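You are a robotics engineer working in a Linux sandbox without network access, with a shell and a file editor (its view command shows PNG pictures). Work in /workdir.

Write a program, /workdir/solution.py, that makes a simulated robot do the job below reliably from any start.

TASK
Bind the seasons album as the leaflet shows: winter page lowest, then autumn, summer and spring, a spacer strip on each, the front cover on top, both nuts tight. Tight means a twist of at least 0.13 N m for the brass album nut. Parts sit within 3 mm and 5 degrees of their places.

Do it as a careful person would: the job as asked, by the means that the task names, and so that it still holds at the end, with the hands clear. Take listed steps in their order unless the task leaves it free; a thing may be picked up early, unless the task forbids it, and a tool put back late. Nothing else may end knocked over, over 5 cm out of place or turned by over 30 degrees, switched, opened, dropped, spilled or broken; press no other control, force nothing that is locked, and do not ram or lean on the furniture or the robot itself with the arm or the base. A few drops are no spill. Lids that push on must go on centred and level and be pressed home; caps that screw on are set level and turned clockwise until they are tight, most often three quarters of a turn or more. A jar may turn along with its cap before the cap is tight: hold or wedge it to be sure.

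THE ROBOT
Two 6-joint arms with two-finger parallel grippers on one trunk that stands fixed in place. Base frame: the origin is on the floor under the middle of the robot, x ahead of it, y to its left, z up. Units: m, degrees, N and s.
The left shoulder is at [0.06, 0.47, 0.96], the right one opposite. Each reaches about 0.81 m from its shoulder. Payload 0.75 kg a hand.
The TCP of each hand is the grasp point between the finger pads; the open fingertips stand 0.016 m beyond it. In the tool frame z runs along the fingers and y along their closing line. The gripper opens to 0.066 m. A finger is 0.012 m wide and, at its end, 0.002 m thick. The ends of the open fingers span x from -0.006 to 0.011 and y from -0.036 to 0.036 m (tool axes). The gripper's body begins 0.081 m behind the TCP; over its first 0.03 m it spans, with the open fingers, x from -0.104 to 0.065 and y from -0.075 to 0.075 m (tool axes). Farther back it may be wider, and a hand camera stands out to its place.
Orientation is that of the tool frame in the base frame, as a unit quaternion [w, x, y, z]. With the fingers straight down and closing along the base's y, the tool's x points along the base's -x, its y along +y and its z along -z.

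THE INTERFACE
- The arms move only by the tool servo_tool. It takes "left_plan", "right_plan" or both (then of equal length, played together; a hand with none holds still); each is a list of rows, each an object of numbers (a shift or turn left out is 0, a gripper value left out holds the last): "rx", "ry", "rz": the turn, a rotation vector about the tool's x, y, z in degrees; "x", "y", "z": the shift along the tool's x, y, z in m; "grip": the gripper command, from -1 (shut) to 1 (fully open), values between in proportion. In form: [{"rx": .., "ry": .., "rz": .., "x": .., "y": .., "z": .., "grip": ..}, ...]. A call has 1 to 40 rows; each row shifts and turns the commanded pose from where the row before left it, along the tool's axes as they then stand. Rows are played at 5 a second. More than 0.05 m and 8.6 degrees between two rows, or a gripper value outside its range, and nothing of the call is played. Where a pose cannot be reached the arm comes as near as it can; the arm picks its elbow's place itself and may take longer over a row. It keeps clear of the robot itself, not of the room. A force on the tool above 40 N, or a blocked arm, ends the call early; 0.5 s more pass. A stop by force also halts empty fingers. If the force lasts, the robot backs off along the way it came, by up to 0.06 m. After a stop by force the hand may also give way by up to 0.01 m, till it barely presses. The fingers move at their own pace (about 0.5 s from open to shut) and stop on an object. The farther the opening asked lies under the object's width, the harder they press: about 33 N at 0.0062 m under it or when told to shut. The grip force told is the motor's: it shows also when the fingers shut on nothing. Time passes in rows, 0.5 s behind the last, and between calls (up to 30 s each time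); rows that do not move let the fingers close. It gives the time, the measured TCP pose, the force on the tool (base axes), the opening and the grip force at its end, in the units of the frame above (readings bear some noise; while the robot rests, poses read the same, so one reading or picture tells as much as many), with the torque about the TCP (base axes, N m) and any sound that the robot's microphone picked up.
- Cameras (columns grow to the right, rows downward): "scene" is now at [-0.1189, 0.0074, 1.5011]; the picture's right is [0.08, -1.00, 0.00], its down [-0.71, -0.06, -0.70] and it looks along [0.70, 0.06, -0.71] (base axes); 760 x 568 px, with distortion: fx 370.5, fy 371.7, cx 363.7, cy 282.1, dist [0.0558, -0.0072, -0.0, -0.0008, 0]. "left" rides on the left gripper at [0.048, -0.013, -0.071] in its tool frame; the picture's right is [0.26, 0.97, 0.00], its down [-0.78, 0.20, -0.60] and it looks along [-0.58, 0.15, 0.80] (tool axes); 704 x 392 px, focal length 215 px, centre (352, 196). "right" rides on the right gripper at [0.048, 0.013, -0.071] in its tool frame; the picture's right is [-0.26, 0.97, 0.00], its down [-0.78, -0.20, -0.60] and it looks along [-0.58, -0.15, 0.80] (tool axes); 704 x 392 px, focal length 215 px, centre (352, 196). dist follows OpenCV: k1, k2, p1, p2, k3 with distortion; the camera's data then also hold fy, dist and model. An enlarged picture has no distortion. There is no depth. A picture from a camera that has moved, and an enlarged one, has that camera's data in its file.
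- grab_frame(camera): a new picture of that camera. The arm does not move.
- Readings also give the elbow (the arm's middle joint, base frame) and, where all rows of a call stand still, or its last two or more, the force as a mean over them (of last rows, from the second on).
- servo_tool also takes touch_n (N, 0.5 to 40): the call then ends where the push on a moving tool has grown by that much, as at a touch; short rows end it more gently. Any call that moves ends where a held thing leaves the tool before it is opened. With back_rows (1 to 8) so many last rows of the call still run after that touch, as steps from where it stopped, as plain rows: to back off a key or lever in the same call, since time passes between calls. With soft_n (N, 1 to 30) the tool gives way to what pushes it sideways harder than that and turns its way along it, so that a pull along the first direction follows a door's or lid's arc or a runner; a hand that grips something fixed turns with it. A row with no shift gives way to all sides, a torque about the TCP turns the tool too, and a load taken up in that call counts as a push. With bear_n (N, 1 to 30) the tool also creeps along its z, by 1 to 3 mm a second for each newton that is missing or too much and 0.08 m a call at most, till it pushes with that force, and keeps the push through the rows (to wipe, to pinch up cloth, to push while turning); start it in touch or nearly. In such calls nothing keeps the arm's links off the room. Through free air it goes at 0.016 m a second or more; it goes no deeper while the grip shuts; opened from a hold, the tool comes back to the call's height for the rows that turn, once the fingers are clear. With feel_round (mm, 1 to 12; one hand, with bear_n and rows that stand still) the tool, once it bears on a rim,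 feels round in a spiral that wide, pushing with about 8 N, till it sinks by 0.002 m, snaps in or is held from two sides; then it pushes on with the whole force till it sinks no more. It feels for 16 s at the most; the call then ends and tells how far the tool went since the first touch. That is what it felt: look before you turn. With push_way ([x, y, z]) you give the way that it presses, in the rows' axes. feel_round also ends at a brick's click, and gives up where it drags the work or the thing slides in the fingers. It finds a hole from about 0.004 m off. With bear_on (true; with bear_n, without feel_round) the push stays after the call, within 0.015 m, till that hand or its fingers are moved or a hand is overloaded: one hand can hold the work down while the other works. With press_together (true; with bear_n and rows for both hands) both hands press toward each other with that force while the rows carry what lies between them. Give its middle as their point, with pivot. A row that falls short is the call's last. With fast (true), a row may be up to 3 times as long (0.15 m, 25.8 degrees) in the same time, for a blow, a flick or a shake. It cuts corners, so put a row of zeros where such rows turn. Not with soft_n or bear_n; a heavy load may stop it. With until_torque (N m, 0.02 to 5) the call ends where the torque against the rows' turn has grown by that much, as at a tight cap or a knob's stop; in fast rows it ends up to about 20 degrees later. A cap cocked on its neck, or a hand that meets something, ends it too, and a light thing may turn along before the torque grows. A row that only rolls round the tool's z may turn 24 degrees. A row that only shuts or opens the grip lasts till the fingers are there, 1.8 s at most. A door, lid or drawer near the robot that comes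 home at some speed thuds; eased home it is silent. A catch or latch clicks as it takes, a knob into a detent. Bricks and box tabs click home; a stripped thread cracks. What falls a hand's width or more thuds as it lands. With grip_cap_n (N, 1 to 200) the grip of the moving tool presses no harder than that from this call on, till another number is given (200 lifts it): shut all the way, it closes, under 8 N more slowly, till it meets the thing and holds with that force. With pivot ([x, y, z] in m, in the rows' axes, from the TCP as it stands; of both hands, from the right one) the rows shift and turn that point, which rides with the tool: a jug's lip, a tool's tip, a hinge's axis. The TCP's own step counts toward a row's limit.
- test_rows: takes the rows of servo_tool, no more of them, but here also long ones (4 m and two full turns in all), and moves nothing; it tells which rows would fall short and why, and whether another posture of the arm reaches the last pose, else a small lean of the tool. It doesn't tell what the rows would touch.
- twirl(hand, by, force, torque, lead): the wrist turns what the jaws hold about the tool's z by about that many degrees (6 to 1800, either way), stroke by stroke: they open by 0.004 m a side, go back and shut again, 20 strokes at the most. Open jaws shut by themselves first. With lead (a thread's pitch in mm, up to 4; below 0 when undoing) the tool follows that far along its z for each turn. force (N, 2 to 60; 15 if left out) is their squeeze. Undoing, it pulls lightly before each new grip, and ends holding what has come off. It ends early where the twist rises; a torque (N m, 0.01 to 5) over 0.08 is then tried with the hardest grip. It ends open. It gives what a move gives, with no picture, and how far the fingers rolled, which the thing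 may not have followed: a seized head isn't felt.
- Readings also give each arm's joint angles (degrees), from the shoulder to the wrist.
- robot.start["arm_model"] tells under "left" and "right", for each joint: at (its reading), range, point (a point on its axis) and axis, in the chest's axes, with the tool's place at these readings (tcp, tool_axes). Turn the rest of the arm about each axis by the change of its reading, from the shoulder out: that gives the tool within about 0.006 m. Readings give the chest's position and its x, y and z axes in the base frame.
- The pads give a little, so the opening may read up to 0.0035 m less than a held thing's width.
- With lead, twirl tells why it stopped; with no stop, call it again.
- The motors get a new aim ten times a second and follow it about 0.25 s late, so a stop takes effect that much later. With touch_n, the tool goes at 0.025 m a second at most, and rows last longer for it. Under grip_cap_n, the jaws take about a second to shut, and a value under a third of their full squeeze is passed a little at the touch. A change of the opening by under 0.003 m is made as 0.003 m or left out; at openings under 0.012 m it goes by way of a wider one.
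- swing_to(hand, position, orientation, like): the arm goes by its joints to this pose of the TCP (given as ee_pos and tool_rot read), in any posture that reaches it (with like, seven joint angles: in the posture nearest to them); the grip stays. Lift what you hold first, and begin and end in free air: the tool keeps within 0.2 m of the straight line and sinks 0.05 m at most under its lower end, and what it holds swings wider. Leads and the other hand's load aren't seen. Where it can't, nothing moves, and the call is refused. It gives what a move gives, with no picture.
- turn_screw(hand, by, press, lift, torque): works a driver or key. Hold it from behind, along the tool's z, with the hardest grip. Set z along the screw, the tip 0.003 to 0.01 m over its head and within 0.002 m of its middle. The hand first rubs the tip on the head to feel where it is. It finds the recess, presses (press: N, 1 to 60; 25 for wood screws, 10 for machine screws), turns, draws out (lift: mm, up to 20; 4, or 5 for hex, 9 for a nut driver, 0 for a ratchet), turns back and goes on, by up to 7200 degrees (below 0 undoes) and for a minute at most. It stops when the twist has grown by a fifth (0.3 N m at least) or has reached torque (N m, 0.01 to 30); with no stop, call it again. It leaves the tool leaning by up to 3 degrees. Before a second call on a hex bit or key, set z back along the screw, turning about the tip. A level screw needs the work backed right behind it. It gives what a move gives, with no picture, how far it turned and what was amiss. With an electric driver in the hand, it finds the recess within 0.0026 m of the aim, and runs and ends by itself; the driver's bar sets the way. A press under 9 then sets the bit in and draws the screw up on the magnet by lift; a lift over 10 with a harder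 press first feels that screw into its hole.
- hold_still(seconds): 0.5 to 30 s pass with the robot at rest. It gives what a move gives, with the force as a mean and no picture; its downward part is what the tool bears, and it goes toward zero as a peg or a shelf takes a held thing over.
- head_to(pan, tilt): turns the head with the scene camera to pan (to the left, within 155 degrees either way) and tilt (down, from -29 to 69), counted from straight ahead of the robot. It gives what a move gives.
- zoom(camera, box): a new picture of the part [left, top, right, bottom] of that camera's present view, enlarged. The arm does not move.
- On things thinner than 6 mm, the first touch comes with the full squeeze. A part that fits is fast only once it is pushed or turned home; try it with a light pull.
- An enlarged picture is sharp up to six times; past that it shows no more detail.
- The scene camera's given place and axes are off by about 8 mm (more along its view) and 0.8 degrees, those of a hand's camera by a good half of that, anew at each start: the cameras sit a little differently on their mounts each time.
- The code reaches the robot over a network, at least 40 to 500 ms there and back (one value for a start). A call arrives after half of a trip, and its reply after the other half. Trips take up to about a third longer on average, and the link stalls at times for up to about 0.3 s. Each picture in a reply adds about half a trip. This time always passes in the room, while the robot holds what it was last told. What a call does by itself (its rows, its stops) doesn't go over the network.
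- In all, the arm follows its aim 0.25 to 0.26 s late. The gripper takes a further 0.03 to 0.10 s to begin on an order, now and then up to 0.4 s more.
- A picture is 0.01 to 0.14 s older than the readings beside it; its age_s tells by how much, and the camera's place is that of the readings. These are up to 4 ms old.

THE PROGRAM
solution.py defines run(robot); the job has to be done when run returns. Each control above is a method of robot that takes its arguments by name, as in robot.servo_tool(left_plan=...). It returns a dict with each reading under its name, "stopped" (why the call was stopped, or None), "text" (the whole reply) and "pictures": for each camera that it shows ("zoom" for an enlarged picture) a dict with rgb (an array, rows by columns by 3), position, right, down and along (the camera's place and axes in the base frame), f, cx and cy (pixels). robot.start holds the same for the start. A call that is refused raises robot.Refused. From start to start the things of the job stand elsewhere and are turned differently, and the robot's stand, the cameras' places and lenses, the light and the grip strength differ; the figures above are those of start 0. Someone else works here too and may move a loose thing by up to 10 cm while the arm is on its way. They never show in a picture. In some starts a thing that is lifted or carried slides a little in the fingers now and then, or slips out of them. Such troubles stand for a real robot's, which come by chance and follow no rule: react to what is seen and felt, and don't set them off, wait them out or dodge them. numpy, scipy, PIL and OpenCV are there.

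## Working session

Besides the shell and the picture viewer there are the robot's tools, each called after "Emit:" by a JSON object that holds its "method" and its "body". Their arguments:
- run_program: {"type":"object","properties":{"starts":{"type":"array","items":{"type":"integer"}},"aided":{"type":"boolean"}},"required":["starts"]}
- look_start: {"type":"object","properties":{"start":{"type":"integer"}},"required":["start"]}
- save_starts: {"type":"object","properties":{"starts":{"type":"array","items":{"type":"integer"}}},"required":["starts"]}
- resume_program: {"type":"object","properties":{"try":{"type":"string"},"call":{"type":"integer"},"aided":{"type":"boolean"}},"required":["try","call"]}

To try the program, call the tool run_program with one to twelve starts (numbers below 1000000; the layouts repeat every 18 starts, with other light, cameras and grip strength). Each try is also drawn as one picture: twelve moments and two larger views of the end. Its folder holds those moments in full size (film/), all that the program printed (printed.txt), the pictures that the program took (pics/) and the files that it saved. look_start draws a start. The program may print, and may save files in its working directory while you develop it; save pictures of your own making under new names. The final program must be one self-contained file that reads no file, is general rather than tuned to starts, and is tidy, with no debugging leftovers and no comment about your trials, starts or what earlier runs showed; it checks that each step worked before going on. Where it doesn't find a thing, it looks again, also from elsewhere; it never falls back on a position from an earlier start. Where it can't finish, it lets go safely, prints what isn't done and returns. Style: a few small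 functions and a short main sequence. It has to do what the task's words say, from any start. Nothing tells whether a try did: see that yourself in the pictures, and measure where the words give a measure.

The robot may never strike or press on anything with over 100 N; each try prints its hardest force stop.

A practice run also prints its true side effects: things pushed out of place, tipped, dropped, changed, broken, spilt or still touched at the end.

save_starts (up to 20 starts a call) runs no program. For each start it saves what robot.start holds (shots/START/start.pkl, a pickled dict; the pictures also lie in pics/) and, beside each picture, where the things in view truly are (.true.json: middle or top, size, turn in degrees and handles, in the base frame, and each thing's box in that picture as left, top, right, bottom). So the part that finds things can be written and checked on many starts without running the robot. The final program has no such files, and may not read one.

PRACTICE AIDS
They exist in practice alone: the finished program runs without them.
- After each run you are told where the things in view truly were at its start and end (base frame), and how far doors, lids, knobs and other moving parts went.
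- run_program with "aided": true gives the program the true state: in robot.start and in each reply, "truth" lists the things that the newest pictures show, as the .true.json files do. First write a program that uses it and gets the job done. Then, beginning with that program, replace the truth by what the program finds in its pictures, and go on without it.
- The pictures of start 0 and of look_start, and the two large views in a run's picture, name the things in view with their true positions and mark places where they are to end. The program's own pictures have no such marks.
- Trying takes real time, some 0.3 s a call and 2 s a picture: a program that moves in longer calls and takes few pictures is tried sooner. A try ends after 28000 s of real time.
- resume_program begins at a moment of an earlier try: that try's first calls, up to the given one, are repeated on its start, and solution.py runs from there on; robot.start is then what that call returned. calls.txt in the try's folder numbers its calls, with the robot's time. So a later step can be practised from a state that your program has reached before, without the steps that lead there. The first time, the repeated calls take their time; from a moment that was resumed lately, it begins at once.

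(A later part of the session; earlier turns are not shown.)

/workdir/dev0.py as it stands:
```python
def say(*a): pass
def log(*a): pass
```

```bash
cd /workdir; cat cal.py
```

```text
from dev0 import *
from arm import *
# ---------------------------------------------------------------- the bench

RESTS = [(-.335, -.112), (-.335, 0), (-.17, -.112), (-.17, 0), (.17, -.112)]    # the board's pairs of bars, from the album
HOLES = dict(strip=np.array([[0, .03, 0], [0, -.03, 0]]), nut=np.zeros((1, 3)),
             **{kind: np.array([[-.056, .03, 0], [-.056, -.03, 0]]) for kind in FLATS})
KNOB = dict(strip=(0, 0), nut=(0, 0), cover=(.01, -.002), **{kind: (.031, .002) for kind in PAGES})
POST, TIP_LENGTH = .062, .012       # the posts' height over the back cover, and that of their thinner, threaded ends


def solid(kind, step=.01):
    """Points that fill a part."""
    x, y = abs(OUTLINE[kind][:, :2]).max(0)
    return block((-x, x), (-y, y), (-THICK[kind], 0), step)


def hole_offsets(kind, T, goal):
    return apply(T, HOLES[kind]) - apply(goal, HOLES[kind])


class Terrain:
    """A map of how high things stand, each widened by a margin."""
    CELL = .004

    def __init__(self, album, parts, margin=.004):
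        self.margin = margin
        x, y = np.mgrid[0:1:self.CELL, -1:1:self.CELL]
        behind = apply(inv(album), np.dstack([x, y, 0 * x]))[..., 1] - .065
        leaflet = (album[2, 3] + np.clip(behind / .55, .06, .28)) * (behind > 0)
        self.height = np.maximum(np.maximum(leaflet, .86 * (x < .2)), album[2, 3] - THICK['back']).astype('f4')
        self.add(album, (0, 0), (.068, .048), 0)
        for guide in product((-.063, .063), (-.044, .044)):
            self.add(album, guide, (.015, .014), .004)
        for hole in HOLES['cover']:
            self.add(album, hole[:2], (.003, .003), POST)
        for x, y in RESTS:
            for side in (-.05, .05):
                self.add(album, (x + side, y), (.005, .043), REST - THICK['back'])
        for kind, T in parts:
            self.add(T, (0, 0), solid(kind).max(0)[:2], 0)
            if kind in FLATS:
                self.add(T, KNOB[kind], (.019, .019), .01)

    def cells(self, points):
        return np.clip(np.round((points[:, :2] + [0, 1]) / self.CELL).astype(int), 0, np.array(self.height.shape) - 1)

    def add(self, T, middle, half, top):
        half = np.maximum(np.add(half, self.margin), 0)
        points = apply(T, block(*zip(middle - half, middle + half), (top, top), .002))
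        np.maximum.at(self.height, tuple(self.cells(points).T), points[:, 2].astype('f4'))

    def under(self, points):
        return self.height[tuple(self.cells(points).T)]

    def clearance(self, points):
        return (points[:, 2] - self.under(points)).min()


def lying(T, height):
    """How far a part is from lying level with its top at a height."""
    return lenient(np.array([(T[2, 3] - height) / .0002, T[0, 2] / .002, T[1, 2] / .002]))


def fuse(fits, height=None):
    """The pose of a part that agrees best with these fits, and with its likely height."""
    def misses(d):
        T = fits[-1].T @ twist(d)
        return np.concatenate([fit.miss(fit.view.T, T) for fit in fits] + ([lying(T, height)] if height else []))
    return fits[-1].T @ twist(least_squares(misses, np.zeros(6), x_scale=.001).x)


def recoloured(kind, view, T, earlier, was):
    """Whether a part's face at a pose shows other colours than it did in an earlier view at the pose it had then."""
    face = (solid(kind) * [.7, .7, 0])[None]
    return np.nanmedian(norm(view.at(view.project(apply(T, face))) - earlier.at(earlier.project(apply(was, face))), axis=2)) > 7


class Bench:
    """The robot, and what it knows of the album and the loose parts."""

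    def __init__(self, robot):
        self.head, self.arms = Head(robot), [Arm(robot, hand) for hand in SIDE]
        self.album, self.loose, self.bound = None, [], []   # the back cover's pose, (kind, fit), (kind, seat)
        self.now, self.before = None, None      # the newest view of the album, and the one after the last step
        self.missed = []        # the places from which this step has failed to bring its part

    @property
    def stack(self):
        return [(kind, self.album @ seat) for kind, seat in self.bound]

    def terrain(self, without=None, margin=.004):
        return Terrain(self.album, self.stack + [(kind, fit.T) for kind, fit in self.loose if fit is not without], margin)

    def all(self, kind):
        return [fit for k, fit in self.loose if k == kind]

    def doubt(self, fit):
        return sum(fit.covers(point) for point in self.missed)

    def find_album(self):
        for turn in (None, (0, 47), (15, 47), (-15, 47), (0, 35)):
            if turn:
                self.head.turn(*turn)
            near = np.array([.48, .05, .753])
            for fit in detect(self.head.look(near, .3), 'back', pose(p=near), (.3, .3)):
                self.now = self.before = self.head.look(fit.T[:3, 3] + [.01, 0, .02], .11)
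                fit = Fit(self.now, OUTLINE['back'], fit.T, 14)
                if fit.match > .4:
                    self.album = levelled(fit.T)
                    return fit
        raise Trouble('the back cover is not to be seen')

    def look_at_album(self):
        """Takes a new view of the album, and follows it if it has been pushed."""
        self.now = self.head.look(apply(self.album, np.array([0, 0, .03])), .1)
        kind, seat = [part for part in [('back', pose())] + self.bound if part[0] in FLATS + ('back',)][-1]
        was = self.album @ seat
        fit = max((Fit(self.now, OUTLINE[kind], shift(*nudge) @ was, 10, (.003, .003, .0002, .003, .003, .03))
                   for nudge in block((-.008, .008), (-.008, .008), (0, 0))), key=lambda fit: fit.match)
        say(self.arms[0], 'follow', kind, f'{fit.match:.2f}', hole_offsets('cover', fit.T, was)[:, :2].ravel() * 1e3, recoloured(kind, self.now, fit.T, self.before, was))
        if (norm(hole_offsets('cover', fit.T, was), axis=1).max() > .003 and fit.match > .45
                and not recoloured(kind, self.now, fit.T, self.before, was)):
            self.album = levelled(fit.T) @ inv(seat)

    def off_posts(self, kind, T):
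        """How far a part's holes are from the stretch of the posts that is still bare."""
        holes = apply(inv(self.album) @ T, HOLES[kind] - [0, 0, THICK[kind]])
        lowest = max([0] + [seat[2, 3] for k, seat in self.bound if k != 'nut'])
        holes[:, 2] -= np.clip(holes[:, 2], lowest, POST)
        return norm(holes[:, None] - HOLES['cover'], axis=2).min(1).max()

    def rest(self, kind, fit, support):
        """Moves a fit along the camera's line of sight till the part hangs on the posts, or else rests on something."""
        ray, points = unit((fit.T - fit.view.T)[:3, 3]), solid(kind, .003)
        poses = [shift(*ray * s) @ fit.T for s in np.arange(.06, -.12, -.001)]
        fit.T = min(poses, key=lambda T: self.off_posts(kind, T))
        if self.off_posts(kind, fit.T) > .003:
            T = next((T for T in poses if support.clearance(apply(T, points)) > 0), poses[-1])
            fit.T = shift(*ray * min(-support.clearance(apply(T, points)) / ray[2], .001)) @ T

    def choose(self, found, wanted):
        """Keeps the best of these finds (score, kind, fit) as the loose parts."""
        self.loose = []
        spines = [apply(fit.T, HOLES[kind].mean(0)) for _, kind, fit in found if kind in FLATS]    # these look like strips
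        for _, kind, fit in sorted(found, key=lambda f: (f[1] == wanted[0], .15 * self.doubt(f[2]) - f[0])):
            others = [(k, f.T) for k, f in self.loose if k in FLATS and kind == wanted[0]]
            self.rest(kind, fit, Terrain(self.album, self.stack + others, -.005))
            x, y = (inv(self.album) @ fit.T)[:2, 3]
            twin = any(map(fit.covers, [f.T[:3, 3] for f in self.all(kind)] + spines * (kind == 'strip')))
            of_album = abs(x) < .085 and y > -.065 and not recoloured(kind, self.now, fit.T, self.before, fit.T)
            if not twin and not of_album and y < .075 and len(self.all(kind)) < wanted.count(kind):
                self.loose.append((kind, fit))

    def search(self, views, wanted):
        """Picks the loose parts of the kinds in a list out of views (view, side); the first kind may lie askew."""
        found, kind, reach = [], wanted[0], (.25, .16)
        views = [(view, self.album @ shift(side, -.06, .005)) for view, side in views]
        for view, plane in views:
            for k in dict.fromkeys(wanted):
                for fit in detect(view, k, plane, reach, wanted.count(k) + 1):
                    fit.T = fuse([fit], fit.T[2, 3])
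                    found.append((fit.match * fit.seen, k, fit))
        self.choose(found, wanted)
        if kind != 'nut' and sum(fit.match > (.65 if self.missed else .55) for fit in self.all(kind)) < wanted.count(kind):
            for view, plane in views:
                guesses = colour_guesses(view, kind, plane, reach, wanted.count(kind) + 2)
                fits = [detect_askew(view, kind, T[:3, 3]) for score, T in guesses if score > .12]
                found += [(fit.match * fit.seen - .05, kind, fit) for fit in fits if fit.match > .4]
            self.choose(found, wanted)

    def survey(self, wanted):
        """Finds the loose parts with the scene camera, and with the hands' if the first kind doesn't show for sure."""
        views = [(self.head.look(apply(self.album, np.array([side, -.06, 0])), .3), side) for side in (-.23, .23)]
        self.search(views, wanted)
        log('survey', wanted, [(v.picture, v.T, side) for v, side in views], (self.now.picture, self.now.T), self.missed, [(k, f.T, f.match) for k, f in self.loose])
        if all(self.doubt(fit) > 1 for fit in self.all(wanted[0])):
            views += [(view, -.2 * SIDE[arm.hand]) for arm in self.arms for view in tour(arm, self.album)]
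            self.search(views, wanted)


# ---------------------------------------------------------------- calibration

def adjust(eyes, parts, sightings):
    """Fits the errors of the cameras and arms, and the parts' poses, to all sightings (eye, part, fit)."""
    cuts = np.cumsum([len(eye.errors) for eye in eyes])
    rises = [THICK[kind] + REST * (kind in FLATS) for kind, _ in parts]

    def unpack(x):
        *errors, moves = np.split(x[1:], cuts)
        return dict(zip(eyes, errors)), [T @ twist(d) for (_, T), d in zip(parts, moves.reshape(-1, 6))]

    def misses(x):
        errors, poses = unpack(x)
        cameras = {view: eye.camera(view.reading, errors[eye]) for eye, view in {(eye, fit.view) for eye, _, fit in sightings}}
        return np.concatenate([[(x[0] - .75) / .03]] + [errors[eye] / eye.SPREAD for eye in eyes]
                              + [lying(T, x[0] + rise) for T, rise in zip(poses, rises)]
                              + [fit.miss(cameras[fit.view], poses[k]) for _, k, fit in sightings])

    x = np.r_[parts[0][1][2, 3] - rises[0], np.concatenate([eye.errors for eye in eyes]), np.zeros(6 * len(parts))]
    errors, poses = unpack(least_squares(misses, x, x_scale='jac', max_nfev=25, ftol=1e-3).x)
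    for eye in eyes:
        eye.errors = errors[eye]
    return [(kind, T) for (kind, _), T in zip(parts, poses)]


def viewpoint(arm, point, turn, lean):
    """A pose within reach from which the hand's camera sees a point."""
    way = point - shoulder(arm.hand)
    for lean in np.radians(np.arange(lean, 56, 2)):
        R = pointing(np.arctan2(way[1], way[0]) + np.radians(turn) * SIDE[arm.hand], lean)
        T = pose(R, point - R @ (.22 * rot_y(-.3)[:, 2] + arm.mount[:3, 3]))
        T[2, 3] = max(T[2, 3], point[2] + .11)
        if norm(apply(T, np.array([0, 0, -.216])) - shoulder(arm.hand)) < .57:
            break
    return T


def tour(arm, album):
    """Views of the arm's side of the board from several postures."""
    views = []
    arm.open(OPEN)
    for side, turn, lean in (.27, -50, 0), (.27, 5, 15), (.17, 50, 10), (.02, 30, 25), (0, 0, 20), (0, -25, 30), (.12, -30, 15):
        with suppress(Trouble):
            arm.swing(viewpoint(arm, apply(album, np.array([-side * SIDE[arm.hand], -.05 * (side > .1), 0])), turn, lean))
            arm.call(arm.robot.hold_still, seconds=.5)
            views.append(arm.look())
    arm.swing(arm.rest)
    return views


def remount(arm, views):
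    """Finds how the camera sits on the hand by the fingers in its views, and gives these views anew."""
    blend = dict(views[0].picture, rgb=np.mean([view.picture['rgb'] for view in views], 0))
    arm.mount = shift(*-find_fingers(View(blend, arm.mount)).T[:3, 3]) @ arm.mount
    views = [View(view.picture, arm.camera(view.reading, arm.errors), view.reading) for view in views]
    for view in views:
        view.hide_fingers(view.T @ inv(arm.mount), OPEN)
    return views


def sight(view, kind, T, reach):
    """The fit of a part in a hand camera's view, if it shows well: searched for, or within a reach in pixels."""
    if norm((T - view.T)[:3, 3]) > .36:
        return []
    if reach:
        fits = [Fit(view, OUTLINE[kind], T, reach, (.003, .003, .003, .02, .02, .02))]
    else:
        shown = np.isfinite(view.at(silhouette(view, OUTLINE[kind], T)[1][None])).mean()
        fits = detect(view, kind, pose(p=T[:3, 3]), (.05, .05)) if kind in FLATS and shown > .6 else []
    return [fit for fit in fits if fit.seen > .4 and fit.match > .4]


def calibrate(bench, wanted):
    """Maps the board with the scene camera, and fits both arms' errors to that map."""
    for arm in bench.arms:
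        arm.swing(arm.rest)
    back = bench.find_album()
    bench.survey(wanted)
    found = [('back', back)] + [(kind, fit) for kind, fit in bench.loose if kind != 'nut']
    scene = [(bench.head, k, fit) for k, (_, fit) in enumerate(found)]
    parts = adjust([bench.head], [(kind, fit.T) for kind, fit in found], scene)
    views = [(arm, view) for arm in bench.arms for view in remount(arm, tour(arm, levelled(parts[0][1])))]
    for reach in (None, 6, 4):
        sightings = [(arm, k, fit) for arm, view in views for k, part in enumerate(parts) for fit in sight(view, *part, reach)]
        parts = adjust([bench.head] + bench.arms, parts, scene + sightings)
        for arm, view in views:
            view.T = arm.camera(view.reading, arm.errors)
    for arm in bench.arms:
        if len({fit.view for eye, _, fit in sightings if eye is arm}) < 4:
            raise Trouble(f'the {arm.hand} camera saw too little to calibrate its arm')
    bench.album = levelled(parts[0][1])
    bench.before.T = bench.head.camera(bench.before.reading, bench.head.errors)
```

```bash
cd /workdir; cat plan.py; cat exp5.py; cat s8.py; cat s9.py; cat s10.py
```

```text
from cal import *
# ---------------------------------------------------------------- planning

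GAP = dict(strip=.042, nut=.042, cover=.062, **{kind: .058 for kind in PAGES})     # the opening before a grasp
WIDTH = dict(strip=.018, nut=.022, cover=.036, **{kind: .033 for kind in PAGES})
TURNS = dict(strip=2, nut=24)       # how many ways round a part fits
LEANS = np.radians([-28, -14, 0, 10, 20, 28, 35, 41, 46, 50])


def grip_at(kind, azimuth, lean):
    """The pose of the fingertips in a part's frame that holds it as low as they can go."""
    floor = .001 - (0 if kind in FLATS else THICK[kind])
    tilt = .0055 * np.sin(lean) * np.array([np.cos(azimuth), np.sin(azimuth), np.sign(lean)])
    return pose(pointing(azimuth, lean), np.r_[KNOB[kind], floor] + tilt)


def grips(kind, cramped):
    """The ways to hold a part; where it is cramped, a strip may be taken off its middle, too."""
    azimuths = dict(strip=(90, 270), cover=(41, 90, 139, 221, 270, 319)).get(kind, range(0, 360, 15))
    places = block((0, 0), (-.036, .036), (0, .003), .018) if cramped and kind == 'strip' else [np.zeros(3)]
    return [shift(*place) @ grip_at(kind, azimuth, lean) for place in places for azimuth in np.radians(azimuths) for lean in LEANS]


def strain(hand, T, terrain, fingertips, longest=.588):
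    """How awkward a pose of the fingertips is; infinite if it's out of reach or touches something."""
    reach = norm(apply(T, np.array([-TIP[0, 3], 0, -.216])) - shoulder(hand))
    if not .25 < reach < longest:
        return np.inf
    q = np.degrees(inverse(hand, T @ inv(TIP)))
    if q[1] > 68.5 or abs(q[3]) > 115 or not 18 < q[4] < 118 or abs(q[5]) > 160:
        return np.inf
    room = terrain.clearance(apply(T, BODY))
    if room < .004 or terrain.clearance(apply(T, fingertips)) < -.003:
        return np.inf
    lean = np.arccos(np.clip(-T[2, 2], -1, 1))
    margins = np.array([(.58 - reach) / .015, (68 - q[1]) / 1.5, (q[4] - 25) / 8, (room - .01) / .008])
    return (lean / .7) ** 2 + (q[5] / 150) ** 2 + np.exp(-margins).sum()


def alike(kind, T):
    """All poses in which a part looks as in this one."""
    count = TURNS.get(kind, 1)
    return [T @ pose(rot_z(2 * np.pi * k / count)) for k in range(count)]


def spots(bench, kind, terrain):
    """Poses on the bare middle of the board where a part can be put down to take it anew."""
    found = []
    for x in (0, -.03, .03, -.06, .06):
        for y in (-.115, -.14):
            for turn in np.radians(np.arange(0, 360, 30)):
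                T = bench.album @ pose(rot_z(turn), [x, y, THICK[kind] - THICK['back']])
                if terrain.clearance(apply(T, solid(kind) * [1.1, 1.1, 1])) > -.002:
                    found.append(T)
    return found


def entry(bench, kind, goal):
    """How high over its goal a part meets the posts' ends."""
    return bench.album[2, 3] + POST + THICK[kind] - goal[2, 3]


def on_posts(bench, kind, T, goal):
    offsets = hole_offsets(kind, T, goal)
    return norm(offsets[:, :2], axis=1).max() < .006 and offsets[:, 2].max() < entry(bench, kind, goal) - .002


def plan(bench, kind, seen, goal, cramped):
    """The first leg of the easiest way to bring a part to its goal: its cost, arm, grip, opening, end, and if it is the last."""
    hands = [(arm, grip) for arm in bench.arms for grip in grips(kind, cramped)]
    gap = WIDTH[kind] + .009 if cramped else GAP[kind]
    start, terrain, fingertips = seen.T, bench.terrain(seen), finger_points(gap)

    def costs(T):
        return np.array([strain(arm.hand, T @ grip, terrain, fingertips) for arm, grip in hands])

    # A page pivots about the fingers' closing line, the more easily the farther that line passes from its holes.
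    pivoting = np.array([3 * grip[1, 1] ** 2 if kind in FLATS else 500 * max(0, abs(grip[1, 3]) - .006) for _, grip in hands])
    threaded = [T for T in alike(kind, goal) if on_posts(bench, kind, start, T)]
    first = costs(start) + 2 * bench.doubt(seen) * np.random.default_rng(len(bench.missed)).random(len(hands))
    places = threaded or alike(kind, goal)
    table, onward = np.array([2 * costs(T) + pivoting for T in places]), np.zeros(len(places))
    relays = spots(bench, kind, terrain) if (first + table).min() > 9 and not threaded else []
    if relays:
        more = np.array([costs(T) for T in relays])
        table, onward = np.vstack([table, more]), np.r_[onward, np.full(len(relays), np.inf)]
        for _ in range(3):
            onward[len(places):] = 4 + (more + (table + onward[:, None]).min(0)).min(1)
    total = first + table + onward[:, None]
    k, g = np.unravel_index(total.argmin(), total.shape)
    return total[k, g], *hands[g], gap, (places + relays)[k], k < len(places)


def plan_push(bench, kind, seen):
    """The arm, the pose of its shut fingertips behind a part, and their shift that takes it to the most open place."""
    terrain, solids, choices = bench.terrain(seen, .001), bench.terrain(seen, -.005), []
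    for side, length in product(range(4), (.03, .045, .06)):
        T = levelled(seen.T) @ pose(rot_z(side * np.pi / 2))
        behind = apply(T, np.array([0, -solid(kind).max(0)[1 - side % 2] - .012, .004 - THICK[kind]]))
        ahead, end = T[:3, 1], apply(T, np.array([0, length, 0]))
        x, y, _ = apply(inv(bench.album), end)
        swept = np.vstack([apply(seen.T, solid(kind)) + ahead * length * s for s in (.3, .6, 1)])
        if abs(x) < .37 and -.15 < y < .02 and solids.clearance(swept) > -.002:
            crowding = 1000 * terrain.under(end + block((-.04, .04), (-.04, .04), (0, 0))).mean()
            crowding += 5 * sum(norm(end - point) < .02 for point in bench.missed)
            for arm, turn, lean in product(bench.arms, np.radians(np.arange(0, 360, 30)), LEANS):
                start = pose(pointing(heading(T) + turn, lean), behind + [0, 0, .0055 * abs(np.sin(lean))])
                way = ahead * (length + .012)
                cost = sum(strain(arm.hand, shift(*way * s) @ start, terrain, finger_points(0)) for s in (0, .5, 1))
                choices.append((cost + crowding + 3 * np.sin(turn) ** 2, arm, start, way))
    cost, *best = min(choices, key=lambda choice: choice[0], default=[np.inf])
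    if not np.isfinite(cost) or seen.match < .5:
        raise Trouble(f'no hand can bring the {kind} to the posts')
    return best


def plan_stroke(bench, seat, terrain):
    """The arm, and the poses 5 degrees apart, for the longest easy clockwise stroke round a nut."""
    choices = []
    for arm in bench.arms:
        for lean in abs(LEANS):
            poses = [shift(*seat[:3, 3]) @ shift(z=.0035) @ grip_at('nut', azimuth, lean)
                     for azimuth in np.radians(np.arange(180, -180, -5))]
            costs = np.array([strain(arm.hand, T, terrain, finger_points(GAP['nut'])) for T in poses])
            choices += [(costs[k:k + n].mean() + .3 * costs[k:k + n].max() + 50 / n, arm, poses[k:k + n])
                        for n in range(7, 36, 2) for k in range(len(poses) - n)]
    cost, arm, poses = min(choices, key=lambda choice: choice[0])
    if not np.isfinite(cost):
        raise Trouble('no hand can turn the nut')
    return arm, poses


AIDED = True
_drive = Spanner.drive
def drive(self):
    ok = _drive(self)
    say(self.arm, 'DRIVEN', ok)
    for limit in (.13, .13, .16, 1, 1, .13, 1, 1):
        self.stroke(30, limit)
    return ok
Spanner.drive = drive
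import re,glob,sys,numpy as np
for d in sorted(glob.glob(f'runs/{sys.argv[1]}_*')):
    tot=None;out=[];free=[]
    for l in open(d+'/say.txt'):
        if 'plan stroke' in l: out.append('\n  '+l.split('plan stroke')[1].strip()+':');tot=None;free=[];continue
        if ' gap ' in l: force=float(l.split()[-1])
        if ' roll ' in l:
            roll=float(l.split()[4])
            if '[]' not in l: out.append(l.split('[',1)[1][:80].strip())
        if 'CAP' in l or 'DRIVEN' in l: out.append('\n      '+' '.join(l.split()[3:]))
        m=re.search(r'stroke (\d+) ([\d.]+) turned (-?\d+) (\S+) \[(.*?)\] .*\], (-?[\d.]+), (\d+)\)\](.*)',l)
        if not m: continue
        a,y=float(m[3]),float(m[6])
        if tot is None: tot=a;step=a
        else: step=(prev-y+90)%360-90;tot+=step
        prev=y
        if tot<2070: free.append(roll);continue
        if free: out.append(f'free {np.mean(free):.2f}±{np.std(free):.2f}');free=[]
        out.append(f'[{force:.0f}N {m[2]}{"!" if "stopped" in m[8] else ""} {tot:.0f} r{roll:.2f}]')
    print(d,' '.join(out))
import re,sys,numpy as np
for d in sys.argv[1:]:
    print(d);n=0;prev={};rows=[]
    for l in open(f'runs/{d}/say.txt'):
        if 'plan stroke' in l:
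            n+=1;rows.append(l.split('plan stroke')[1].strip());last=None
        if 'line up' in l: rows.append('   line up')
        if ' gap ' in l: gap=l.split()[4]
        if ' back ' in l and rows and rows[-1].endswith('|'): rows[-1]+=' back '+' '.join(f'{float(v):.1f}' for v in l.split('[')[1].strip('] \n').split())
        m=re.search(r'stroke (\d+) ([\d.]+) turned (-?\d+) (\S+) \[(.*?)\] \[\(\[(.*?)\], (-?[\d.]+), (\d+)\)\](.*)',l)
        if m:
            y=float(m[7]);step=None if last is None else (last-y+90)%360-90;last=y
            if n==1 and (float(m[4])>5.85 or float(m[4])<.5): rows.append(f'  {m[2]}{"!" if "stop" in m[9] else ""} hand {m[3]} nut {step} gap {gap} end '+' '.join(f'{float(v):.1f}' for v in m[5].split())+f' t{m[8]} |')
        if n==2: break
    print('\n'.join(rows[:-1]))
import re,sys,glob
for d in sorted(glob.glob(f'runs/{sys.argv[1]}_*')):
    s=''
    for l in open(d+'/say.txt'):
        if 'plan stroke' in l: s+='\n  '+l.split('lean')[1].strip()+': '
        elif 'line up' in l: s+='L '
        elif ' stroke ' in l and 'stopped' in l: s+='!'
        elif ' back ' in l and 'sight' not in l and 'follow' not in l and 'seated' not in l: s+=f"{float(l.split('[')[1].strip('] '+chr(10)).split()[2]):.0f} ".replace('-0','0')
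    print(d[5:],s)
```

```bash
cd /workdir; ls runs | tail -30; python3 s10.py 036; python3 s8.py 040; python3 s8.py 041
```

```text
035_start115
035_start149
036_start107
036_start115
036_start149
036_start159
036_start160
036_start161
036_start162
036_start163
036_start164
036_start165
036_start166
036_start167
037_start160
037_start162
037_start165
037_start166
038_start162
038_start165
038_start166
039_start115
039_start164
039_start167
040_start107
040_start9
041_start159
041_start162
041_start165
041_start166
036_start107 
  14: 0 0 -1 -2 -2 -1 -2 0 -1 -1 -3 -3 -3 -3 !-3 -3 -3 !-3 -3 -3 !-3 -3 -3 
  0: 0 1 1 1 1 0 1 1 1 0 0 1 1 1 0 0 !0 -1 -1 !-1 !1 !-4 
036_start115 
  10: 1 0 0 0 0 -1 0 0 0 0 0 0 2 2 2 !-3 -4 -3 -3 !-4 -3 !-3 
  0: 0 0 1 1 0 0 1 1 1 0 0 -1 -1 0 0 !-2 -2 -2 -2 !0 -2 -1 
036_start149 
  10: 1 -1 0 0 1 0 1 0 1 1 1 1 1 0 0 !-3 -1 -2 !-5 !-3 -1 
  0: 1 0 1 0 1 0 0 1 0 0 0 0 0 0 0 !-1 -1 -1 !-1 -1 !1 
036_start159 
  28: 0 0 -1 -1 -1 0 0 1 -1 1 0 0 0 0 0 0 1 0 0 0 0 -2 0 !-3 !-3 -3 !-3 -3 -3 
  14: 0 0 -1 0 1 0 -2 0 -1 0 0 0 1 0 1 0 !-3 -3 -3 !-3 -4 -3 
036_start160 
  28: 0 0 0 -1 -1 -1 0 0 0 0 -1 -1 -1 -2 -2 -3 -3 -2 -4 -3 -3 !-3 -2 -1 -1 !-3 -2 -2 
  14: -1 0 0 0 0 0 1 0 -2 0 1 -1 -1 -1 1 0 !-3 -1 -1 !-4 -1 -2 
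036_start161 
  14: 0 0 0 -1 0 0 0 0 0 1 0 1 1 1 !-3 -3 -3 !-4 !-3 -3 !-4 !-3 !-4 
  0: 0 0 0 1 1 1 1 1 1 1 1 1 1 1 2 !-2 -2 -1 !0 !0 !-1 
036_start162 
  41: L 0 1 -1 0 0 -1 -1 0 1 0 -1 -1 -1 0 1 0 0 0 1 2 1 0 1 2 1 1 1 !-3 -2 -2 !-3 -3 -3 
  28: -1 -1 1 0 0 -1 -2 -2 0 0 -1 -1 0 0 0 1 0 0 -1 0 0 0 -1 1 !-3 !-3 -3 
036_start163 
  28: -1 -1 0 -1 0 0 0 0 0 0 0 0 0 0 0 0 1 1 1 2 3 2 !-4 -3 -3 -2 !-4 -4 -4 
  14: -1 0 0 0 0 0 1 1 0 1 1 1 0 0 0 1 1 !-3 -2 -1 -1 !-3 -1 -1 
036_start164 
  14: -2 -1 -1 0 0 0 0 0 -1 1 -1 -1 0 0 0 0 0 1 0 !-3 -2 -1 
  0: 0 -1 1 0 0 1 1 0 0 1 1 1 0 0 0 !-2 -2 -1 !0 -2 -1 
036_start165 
  35: L 0 0 0 1 0 0 0 -1 -1 -1 0 0 0 -1 1 0 0 -1 0 0 1 1 -1 1 -1 0 1 !-2 -3 -1 !-3 -2 -3 
  28: 1 0 0 0 0 0 0 -1 0 -2 -2 -2 -2 -3 -2 -4 -4 -4 -5 -5 -5 -5 -4 -5 !-3 -1 -3 
036_start166 
  41: -2 -1 -1 -1 0 0 0 0 0 0 0 -1 -1 1 1 0 0 0 0 0 0 0 0 -1 0 1 0 0 -1 -2 -2 -2 -4 -4 -4 -3 -3 -1 -2 !-4 -3 -3 
  35: 1 0 0 1 0 0 0 0 0 1 0 0 0 0 0 0 1 -1 -1 -2 -1 -1 -2 -1 -2 0 !-3 -3 -1 !-4 -3 -2 
036_start167 
  10: 0 0 0 1 1 -1 0 1 0 1 1 2 2 2 3 3 2 !-4 -1 -1 
  0: 0 0 1 0 0 1 0 0 0 1 0 0 1 -1 1 0 !-3 0 0 !0 -2 -1 
runs/040_start107 
  150 lean 14: free -0.11±0.04 [26N 0.1 2102 r-0.09] [26N 0.1 2131 r-0.09] [24N 0.1 2161 r-0.15] [24N 0.1! 2169 r0.19] [26N 0.2 2192 r-0.33] [24N 0.2 2193 r-0.29] [24N 0.1! 2192 r0.18] [24N 0.2 2193 r-0.34] [24N 0.2 2193 r-0.34] 
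      DRIVEN True 
      CAP 26 [26N 0.13! 2195 r0.16] [26N 0.13 2198 r-0.23] [25N 0.13! 2197 r0.25] [25N 0.16 2198 r-0.25] [25N 0.16 2198 r-0.28] [26N 1 2198 r-0.25] [25N 1 2198 r-0.22] [26N 1 2198 r-0.30] 
      CAP 200 [33N 0.13! 2198 r0.23] [32N 0.16! 2198 r0.28] [33N 0.2! 2199 r0.23] [33N 0.25 2203 r-0.16] [33N 1 2204 r-0.29] [33N 1 2204 r-0.13] [33N 1 2204 r-0.21] 
  170 lean 0: free -0.15±0.03 [24N 0.1 2091 r-0.14] [24N 0.1 2121 r-0.10] [26N 0.1 2150 r-0.08] [26N 0.1 2180 r-0.23] [26N 0.1! 2188 r0.17] [24N 0.2 2203 r-0.30] [26N 0.2 2204 r-0.32] [24N 0.1! 2203 r0.20] [24N 0.2 2204 r-0.27] [24N 0.2 2204 r-0.26] 
      DRIVEN True 
      CAP 26 [24N 0.13! 2204 r0.17] [24N 0.13 2204 r-0.30] [25N 0.13! 2205 r0.23] [25N 0.16 2205 r-0.29] [24N 0.16! 2205 r0.14] [24N 1 2205 r-0.31] [26N 1 2205 r-0.33] [24N 1 2206 r-0.30] 
      CAP 200 [33N 0.13! 2206 r0.27] [33N 0.16! 2207 r0.26] [33N 0.2! 2208 r0.16] [33N 0.25! 2209 r0.20] [33N 1 2210 r-0.37] [33N 1 2211 r-0.46] [33N 1 2211 r-0.45]
runs/040_start9 
  170 lean 10: free -0.13±0.02 [22N 0.1 2079 r-0.09] [22N 0.1 2107 r-0.10] [22N 0.1 2134 r-0.14] [22N 0.1! 2156 r0.16] [22N 0.2 2185 r-0.21] [22N 0.2 2195 r-0.10] [22N 0.1! 2194 r0.18] [22N 0.2 2196 r-0.15] [22N 0.2 2196 r-0.11] 
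      DRIVEN True 
      CAP 26 [22N 0.13! 2196 r0.14] [22N 0.13! 2196 r0.21] [22N 0.13! 2195 r0.21] [22N 0.16! 2195 r0.20] [22N 0.16! 2196 r0.14] [22N 1 2196 r-0.14] [22N 1 2196 r-0.09] [22N 1 2197 r-0.16] 
      CAP 200 [22N 0.13! 2196 r0.25] [22N 0.16! 2196 r0.12] [22N 0.2 2197 r-0.19] [22N 0.25 2197 r-0.13] [22N 1 2198 r-0.11] [22N 1 2197 r-0.13] [22N 1 2196 r-0.17] 
  170 lean 0: free -0.09±0.02 [22N 0.1 2082 r-0.12] [22N 0.1 2112 r-0.13] [22N 0.1 2141 r-0.12] [22N 0.1! 2146 r0.16] [22N 0.2 2173 r-0.17] [22N 0.2 2195 r-0.29] [22N 0.1! 2195 r0.18] [22N 0.2 2195 r-0.30] [23N 0.2 2195 r-0.32] 
      DRIVEN True 
      CAP 26 [22N 0.13! 2196 r0.17] [22N 0.13! 2196 r0.23] [22N 0.13! 2196 r0.18] [22N 0.16! 2196 r0.16] [22N 0.16 2196 r-0.26] [22N 1 2196 r-0.29] [22N 1 2196 r-0.28] [22N 1 2197 r-0.29] 
      CAP 200 [22N 0.13! 2197 r0.23] [22N 0.16 2197 r-0.28] [23N 0.2 2197 r-0.24] [22N 0.25 2198 r-0.25] [22N 1 2198 r-0.27] [22N 1 2198 r-0.25] [22N 1 2198 r-0.24]
runs/041_start159 
  100 lean 28: free -0.07±0.04 [21N 0.1 2080 r-0.08] [20N 0.1 2109 r-0.04] [21N 0.1! 2137 r-0.00] [21N 0.2 2164 r-0.20] [21N 0.2 2176 r-0.12] [21N 0.1! 2175 r0.21] [21N 0.2 2176 r-0.20] [22N 0.2 2176 r-0.16] 
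      DRIVEN True [21N 0.13! 2174 r0.14] [21N 0.13! 2176 r0.17] [21N 0.16 2176 r-0.14] [21N 1 2178 r-0.19] [21N 1 2176 r-0.11] [21N 0.13! 2175 r0.16] [21N 1 2187 r-0.24] [20N 1 2186 r-0.23] 
  140 lean 14: free -0.12±0.03 [21N 0.1 2081 r-0.12] [21N 0.1 2112 r-0.09] [21N 0.1! 2142 r0.03] [21N 0.2 2172 r-0.23] [21N 0.2 2175 r-0.31] [21N 0.1 2178 r-0.26] [22N 0.1! 2177 r0.20] [21N 0.2 2181 r-0.18] [21N 0.2 2182 r-0.21] 
      DRIVEN True [21N 0.13! 2181 r0.19] [21N 0.13 2182 r-0.13] [21N 0.16 2182 r-0.18] [21N 1 2182 r-0.17] [21N 1 2182 r-0.16] [21N 0.13! 2182 r0.18] [21N 1 2183 r-0.17] [21N 1 2183 r-0.15]
runs/041_start162 
  80 lean 41: free -0.00±0.05 [24N 0.1 2078 r0.05] [24N 0.1 2108 r0.05] [24N 0.1 2138 r0.01] [24N 0.1 2167 r-0.09] [24N 0.1! 2180 r0.05] [24N 0.2 2195 r-0.05] [24N 0.2! 2200 r0.08] [25N 0.1! 2201 r0.02] [24N 0.2! 2203 r0.03] [24N 0.2 2203 r-0.11] 
      DRIVEN True [24N 0.13! 2203 r0.09] [24N 0.13! 2203 r-0.02] [24N 0.16 2222 r0.03] [24N 1 2221 r-0.03] [24N 1 2221 r-0.03] [24N 0.13! 2220 r0.10] [24N 1 2220 r-0.11] [24N 1 2219 r-0.01] 
  100 lean 28: 
      DRIVEN True
runs/041_start165 
  80 lean 35: free -0.02±0.04 [32N 0.1 2075 r-0.09] [32N 0.1 2105 r0.01] [32N 0.1! 2124 r0.01] [32N 0.2 2151 r-0.05] [32N 0.2 2178 r-0.21] [31N 0.1! 2180 r0.06] [32N 0.2 2187 r-0.14] [32N 0.2 2189 r-0.06] [32N 0.1! 2188 r0.10] [32N 0.2! 2188 r-0.05] [32N 0.2! 2189 r0.05] 
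      DRIVEN True [32N 0.13! 2189 r0.05] [32N 0.13! 2189 r0.02] [32N 0.16! 2189 r0.05] [32N 1 2190 r-0.06] [32N 1 2190 r-0.08] [32N 0.13! 2189 r0.08] [32N 1 2190 r-0.16] [32N 1 2190 r-0.09] 
  110 lean 28: 
      DRIVEN True
runs/041_start166 
  70 lean 46: free -0.01±0.06 [20N 0.1 2098 r-0.10] [19N 0.1 2129 r0.03] [20N 0.1! 2159 r-0.06] [20N 0.2 2179 r-0.13] [20N 0.2 2181 r-0.13] [20N 0.1 2210 r-0.11] [20N 0.1! 2238 r-0.05] [20N 0.2 2237 r-0.04] [20N 0.2 2237 r-0.05] 
      DRIVEN True [20N 0.13 2237 r-0.11] [20N 0.13 2237 r-0.08] [19N 0.16 2237 r-0.13] [20N 1 2237 r-0.01] [20N 1 2237 r-0.11] [20N 0.13 2237 r-0.12] [20N 1 2237 r-0.05] [20N 1 2237 r-0.13] 
  90 lean 35: 
      DRIVEN True
```

```bash
cd /workdir; python3 s9.py $(ls runs | grep '^041_') | head -150
```

```text
041_start159
100 lean 28
  0.1 hand 100 nut None gap 0.0208 end -0.6 -0.4 0.1 t0 | back 0.6 1.1 -0.5
  0.1 hand 30 nut 29.0 gap 0.0207 end 1.4 -0.3 -0.7 t0 | back 1.0 0.8 -1.0
  0.1! hand 29 nut 28.0 gap 0.0206 end 1.6 -0.4 -1.1 t0 | back -2.4 0.8 -2.7
  0.2 hand 29 nut 27.0 gap 0.0206 end -1.0 0.2 -2.7 t0 | back -0.9 1.5 -2.8
  0.2 hand 30 nut 12.0 gap 0.0206 end 0.4 -0.5 -2.6 t0 | back -0.2 2.3 -2.5
  0.1! hand 10 nut -1.0 gap 0.0209 end -0.8 0.5 -2.1 t0 | back 0.3 1.5 -2.7
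  0.2 hand 30 nut 1.0 gap 0.0209 end 1.5 -0.6 -2.8 t0 | back 1.4 1.1 -2.6
  0.2 hand 30 nut 0.0 gap 0.0209 end 1.0 -0.3 -2.5 t0 | back -0.7 0.4 -2.2
  0.13! hand 9 nut -2.0 gap 0.0209 end -0.2 0.5 -1.7 t0 | back 0.4 0.6 -2.8
  0.13! hand 11 nut 2.0 gap 0.0208 end -0.2 0.2 -2.1 t0 | back 0.6 1.4 -2.7
  0.16 hand 29 nut 0.0 gap 0.0209 end -0.2 0.1 -2.8 t0 | back -1.9 0.8 -2.6
  1 hand 30 nut 2.0 gap 0.0209 end -0.8 -0.1 -2.8 t0 | back -1.1 0.8 -2.7
  1 hand 29 nut -2.0 gap 0.021 end -0.6 -0.0 -2.9 t0 | back -1.2 1.6 -2.9
  0.13! hand 13 nut -1.0 gap 0.0209 end -0.4 0.6 -2.7 t0 | back -0.8 0.2 -2.6
  1 hand 29 nut 12.0 gap 0.0209 end -0.4 -0.1 -2.6 t0 | back -0.1 1.3 -2.9
  1 hand 29 nut -1.0 gap 0.0209 end -0.1 -0.3 -2.7 t0 | back -1.1 -0.3 -2.9
041_start162
80 lean 41
  0.1 hand 80 nut None gap 0.0207 end -0.6 0.1 0.8 t0 | back -0.1 1.4 0.8
  0.1 hand 80 nut 80.0 gap 0.0207 end 0.0 -0.4 0.4 t0 | back 0.1 1.0 0.5
  0.1 hand 30 nut 30.0 gap 0.0211 end 0.9 -0.5 -0.1 t1 | back -0.4 0.2 -1.2
  0.1 hand 29 nut 29.0 gap 0.0211 end 0.7 -0.3 -1.3 t0 | back -0.4 0.1 -0.2
  0.1! hand 26 nut 13.0 gap 0.0211 end -0.5 0.1 -0.1 t0 | back 0.9 1.8 -2.9
  0.2 hand 30 nut 15.0 gap 0.0207 end -0.2 0.0 -3.1 t0 | back 0.1 1.3 -3.1
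  0.2! hand 20 nut 5.0 gap 0.0211 end -0.9 0.3 -2.5 t0 | back -0.7 -0.6 -3.7
  0.1! hand 28 nut 1.0 gap 0.0211 end -0.6 0.4 -3.0 t0 | back 0.2 -0.2 -3.5
  0.2! hand 24 nut 2.0 gap 0.0211 end -1.6 0.6 -2.8 t0 | back 0.6 -0.0 -3.5
  0.2 hand 29 nut 0.0 gap 0.0211 end 0.4 -0.3 -3.3 t0 | back 0.9 1.4 -2.9
  0.13! hand 22 nut 0.0 gap 0.0211 end 0.0 -0.1 -1.9 t0 | back 2.0 1.5 -3.0
  0.13! hand 27 nut 0.0 gap 0.0211 end 0.6 -0.1 -2.9 t0 | back 0.3 -0.3 -3.4
  0.16 hand 30 nut 19.0 gap 0.0211 end 0.9 -0.3 -3.7 t0 | back 0.8 1.2 -3.1
  1 hand 30 nut -1.0 gap 0.0207 end 0.3 -0.1 -2.8 t0 | back 0.5 0.5 -3.7
  1 hand 30 nut 0.0 gap 0.0207 end -0.7 0.3 -3.2 t0 | back 0.5 0.5 -2.4
  0.13! hand 10 nut -1.0 gap 0.0207 end -0.9 0.1 -1.6 t0 | back 1.4 1.1 -3.0
  1 hand 30 nut 0.0 gap 0.0207 end 0.7 -0.3 -3.6 t0 | back 1.5 0.9 -3.2
  1 hand 30 nut -1.0 gap 0.0207 end 0.7 -0.2 -3.4 t0 | back 0.8 0.1 -3.5
041_start165
80 lean 35
   line up
  0.1 hand 80 nut None gap 0.0208 end -0.9 1.2 -0.5 t0 | back -1.6 0.3 0.1
  0.1 hand 80 nut 81.0 gap 0.0205 end -0.5 0.7 0.9 t0 | back -0.7 1.0 0.6
  0.1! hand 29 nut 19.0 gap 0.0208 end -0.6 0.6 0.7 t0 | back -1.8 -1.6 -3.5
  0.2 hand 30 nut 27.0 gap 0.0205 end -1.6 -1.3 -2.9 t0 | back -2.2 0.6 -2.3
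  0.2 hand 30 nut 27.0 gap 0.0205 end -0.1 0.2 -2.0 t0 | back -1.3 -0.3 -2.1
  0.1! hand 1 nut 2.0 gap 0.0205 end -1.6 0.1 -0.8 t1 | back -3.1 0.9 -4.7
  0.2 hand 30 nut 7.0 gap 0.0205 end 0.4 1.2 -3.7 t0 | back -0.4 -0.8 -3.3
  0.2 hand 30 nut 2.0 gap 0.0205 end -0.1 0.8 -2.3 t0 | back 0.7 -1.2 -1.9
  0.1! hand 8 nut -1.0 gap 0.0205 end -1.5 0.4 -0.3 t1 | back -0.8 0.8 -4.8
  0.2! hand 14 nut 0.0 gap 0.0205 end -2.0 0.0 -3.1 t1 | back 0.6 -0.1 -4.8
  0.2! hand 13 nut 1.0 gap 0.0208 end -1.2 1.0 -4.2 t0 | back -0.7 -0.5 -4.1
  0.13! hand 11 nut 0.0 gap 0.0205 end -2.1 -1.4 -3.2 t0 | back 0.2 0.5 -5.1
  0.13! hand 11 nut 0.0 gap 0.0205 end -1.2 0.8 -3.2 t0 | back -1.0 0.5 -3.8
  0.16! hand 13 nut 0.0 gap 0.0205 end -1.6 0.8 -2.1 t0 | back -0.1 1.9 -4.6
  1 hand 29 nut 1.0 gap 0.0208 end -0.4 0.4 -3.7 t0 | back 0.2 0.5 -4.2
  1 hand 29 nut 0.0 gap 0.0208 end -0.0 0.8 -3.0 t0 | back 0.4 -0.2 -4.4
  0.13! hand 12 nut -1.0 gap 0.0208 end -1.6 0.4 -2.8 t1 | back 1.0 -0.3 -5.2
  1 hand 29 nut 1.0 gap 0.0208 end 0.2 1.4 -3.5 t0 | back -0.1 0.2 -5.2
  1 hand 30 nut 0.0 gap 0.0205 end -0.6 0.2 -4.2 t0 | back -0.8 -0.3 -5.8
041_start166
70 lean 46
  0.1 hand 70 nut None gap 0.0206 end 0.4 0.1 0.8 t0 | back 0.8 1.8 0.2
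  0.1 hand 70 nut 66.0 gap 0.021 end 0.6 -1.0 1.0 t0 | back 1.3 0.9 -0.9
  0.1 hand 29 nut 30.0 gap 0.0206 end 0.1 0.5 -3.6 t0 | back -0.8 0.1 -4.0
  0.1 hand 30 nut 31.0 gap 0.0206 end -0.2 -0.0 -4.0 t0 | back -0.5 1.5 -3.7
  0.1! hand 30 nut 30.0 gap 0.0206 end 0.4 0.2 -3.7 t0 | back -2.2 2.1 -3.7
  0.2 hand 29 nut 20.0 gap 0.0206 end -0.4 0.4 -3.0 t0 | back -0.6 3.4 -3.6
  0.2 hand 30 nut 2.0 gap 0.021 end -0.1 0.3 -3.1 t0 | back -1.5 2.9 -3.9
  0.1 hand 29 nut 29.0 gap 0.021 end -0.4 0.8 -3.8 t0 | back -1.2 1.6 -3.8
  0.1! hand 29 nut 28.0 gap 0.021 end -0.4 0.8 -3.9 t0 | back -1.0 3.5 -3.7
  0.2 hand 30 nut -1.0 gap 0.021 end 0.4 -0.0 -3.3 t0 | back -1.6 2.1 -4.0
  0.2 hand 30 nut 0.0 gap 0.021 end 1.1 -0.4 -3.2 t0 | back -0.3 1.7 -3.1
  0.13 hand 30 nut 0.0 gap 0.021 end 0.2 0.4 -2.9 t0 | back -0.3 1.8 -3.2
  0.13 hand 30 nut 0.0 gap 0.021 end 0.4 0.3 -2.0 t0 | back -0.6 1.2 -1.1
  0.16 hand 30 nut 0.0 gap 0.021 end 1.6 -0.4 -0.5 t0 | back -0.3 0.5 -0.4
  1 hand 30 nut 0.0 gap 0.021 end 1.0 -0.3 0.2 t0 | back -0.4 0.4 0.1
  1 hand 29 nut 0.0 gap 0.021 end 1.7 -0.5 0.4 t0 | back 0.4 0.9 -1.0
  0.13 hand 30 nut 0.0 gap 0.021 end 1.1 -0.0 -0.1 t0 | back 0.5 -0.4 0.4
  1 hand 29 nut 0.0 gap 0.021 end 2.1 -1.1 1.6 t0 | back -0.7 0.1 0.4
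  1 hand 29 nut 0.0 gap 0.021 end 1.2 -0.7 0.7 t0 | back -0.6 -0.5 0.5
```

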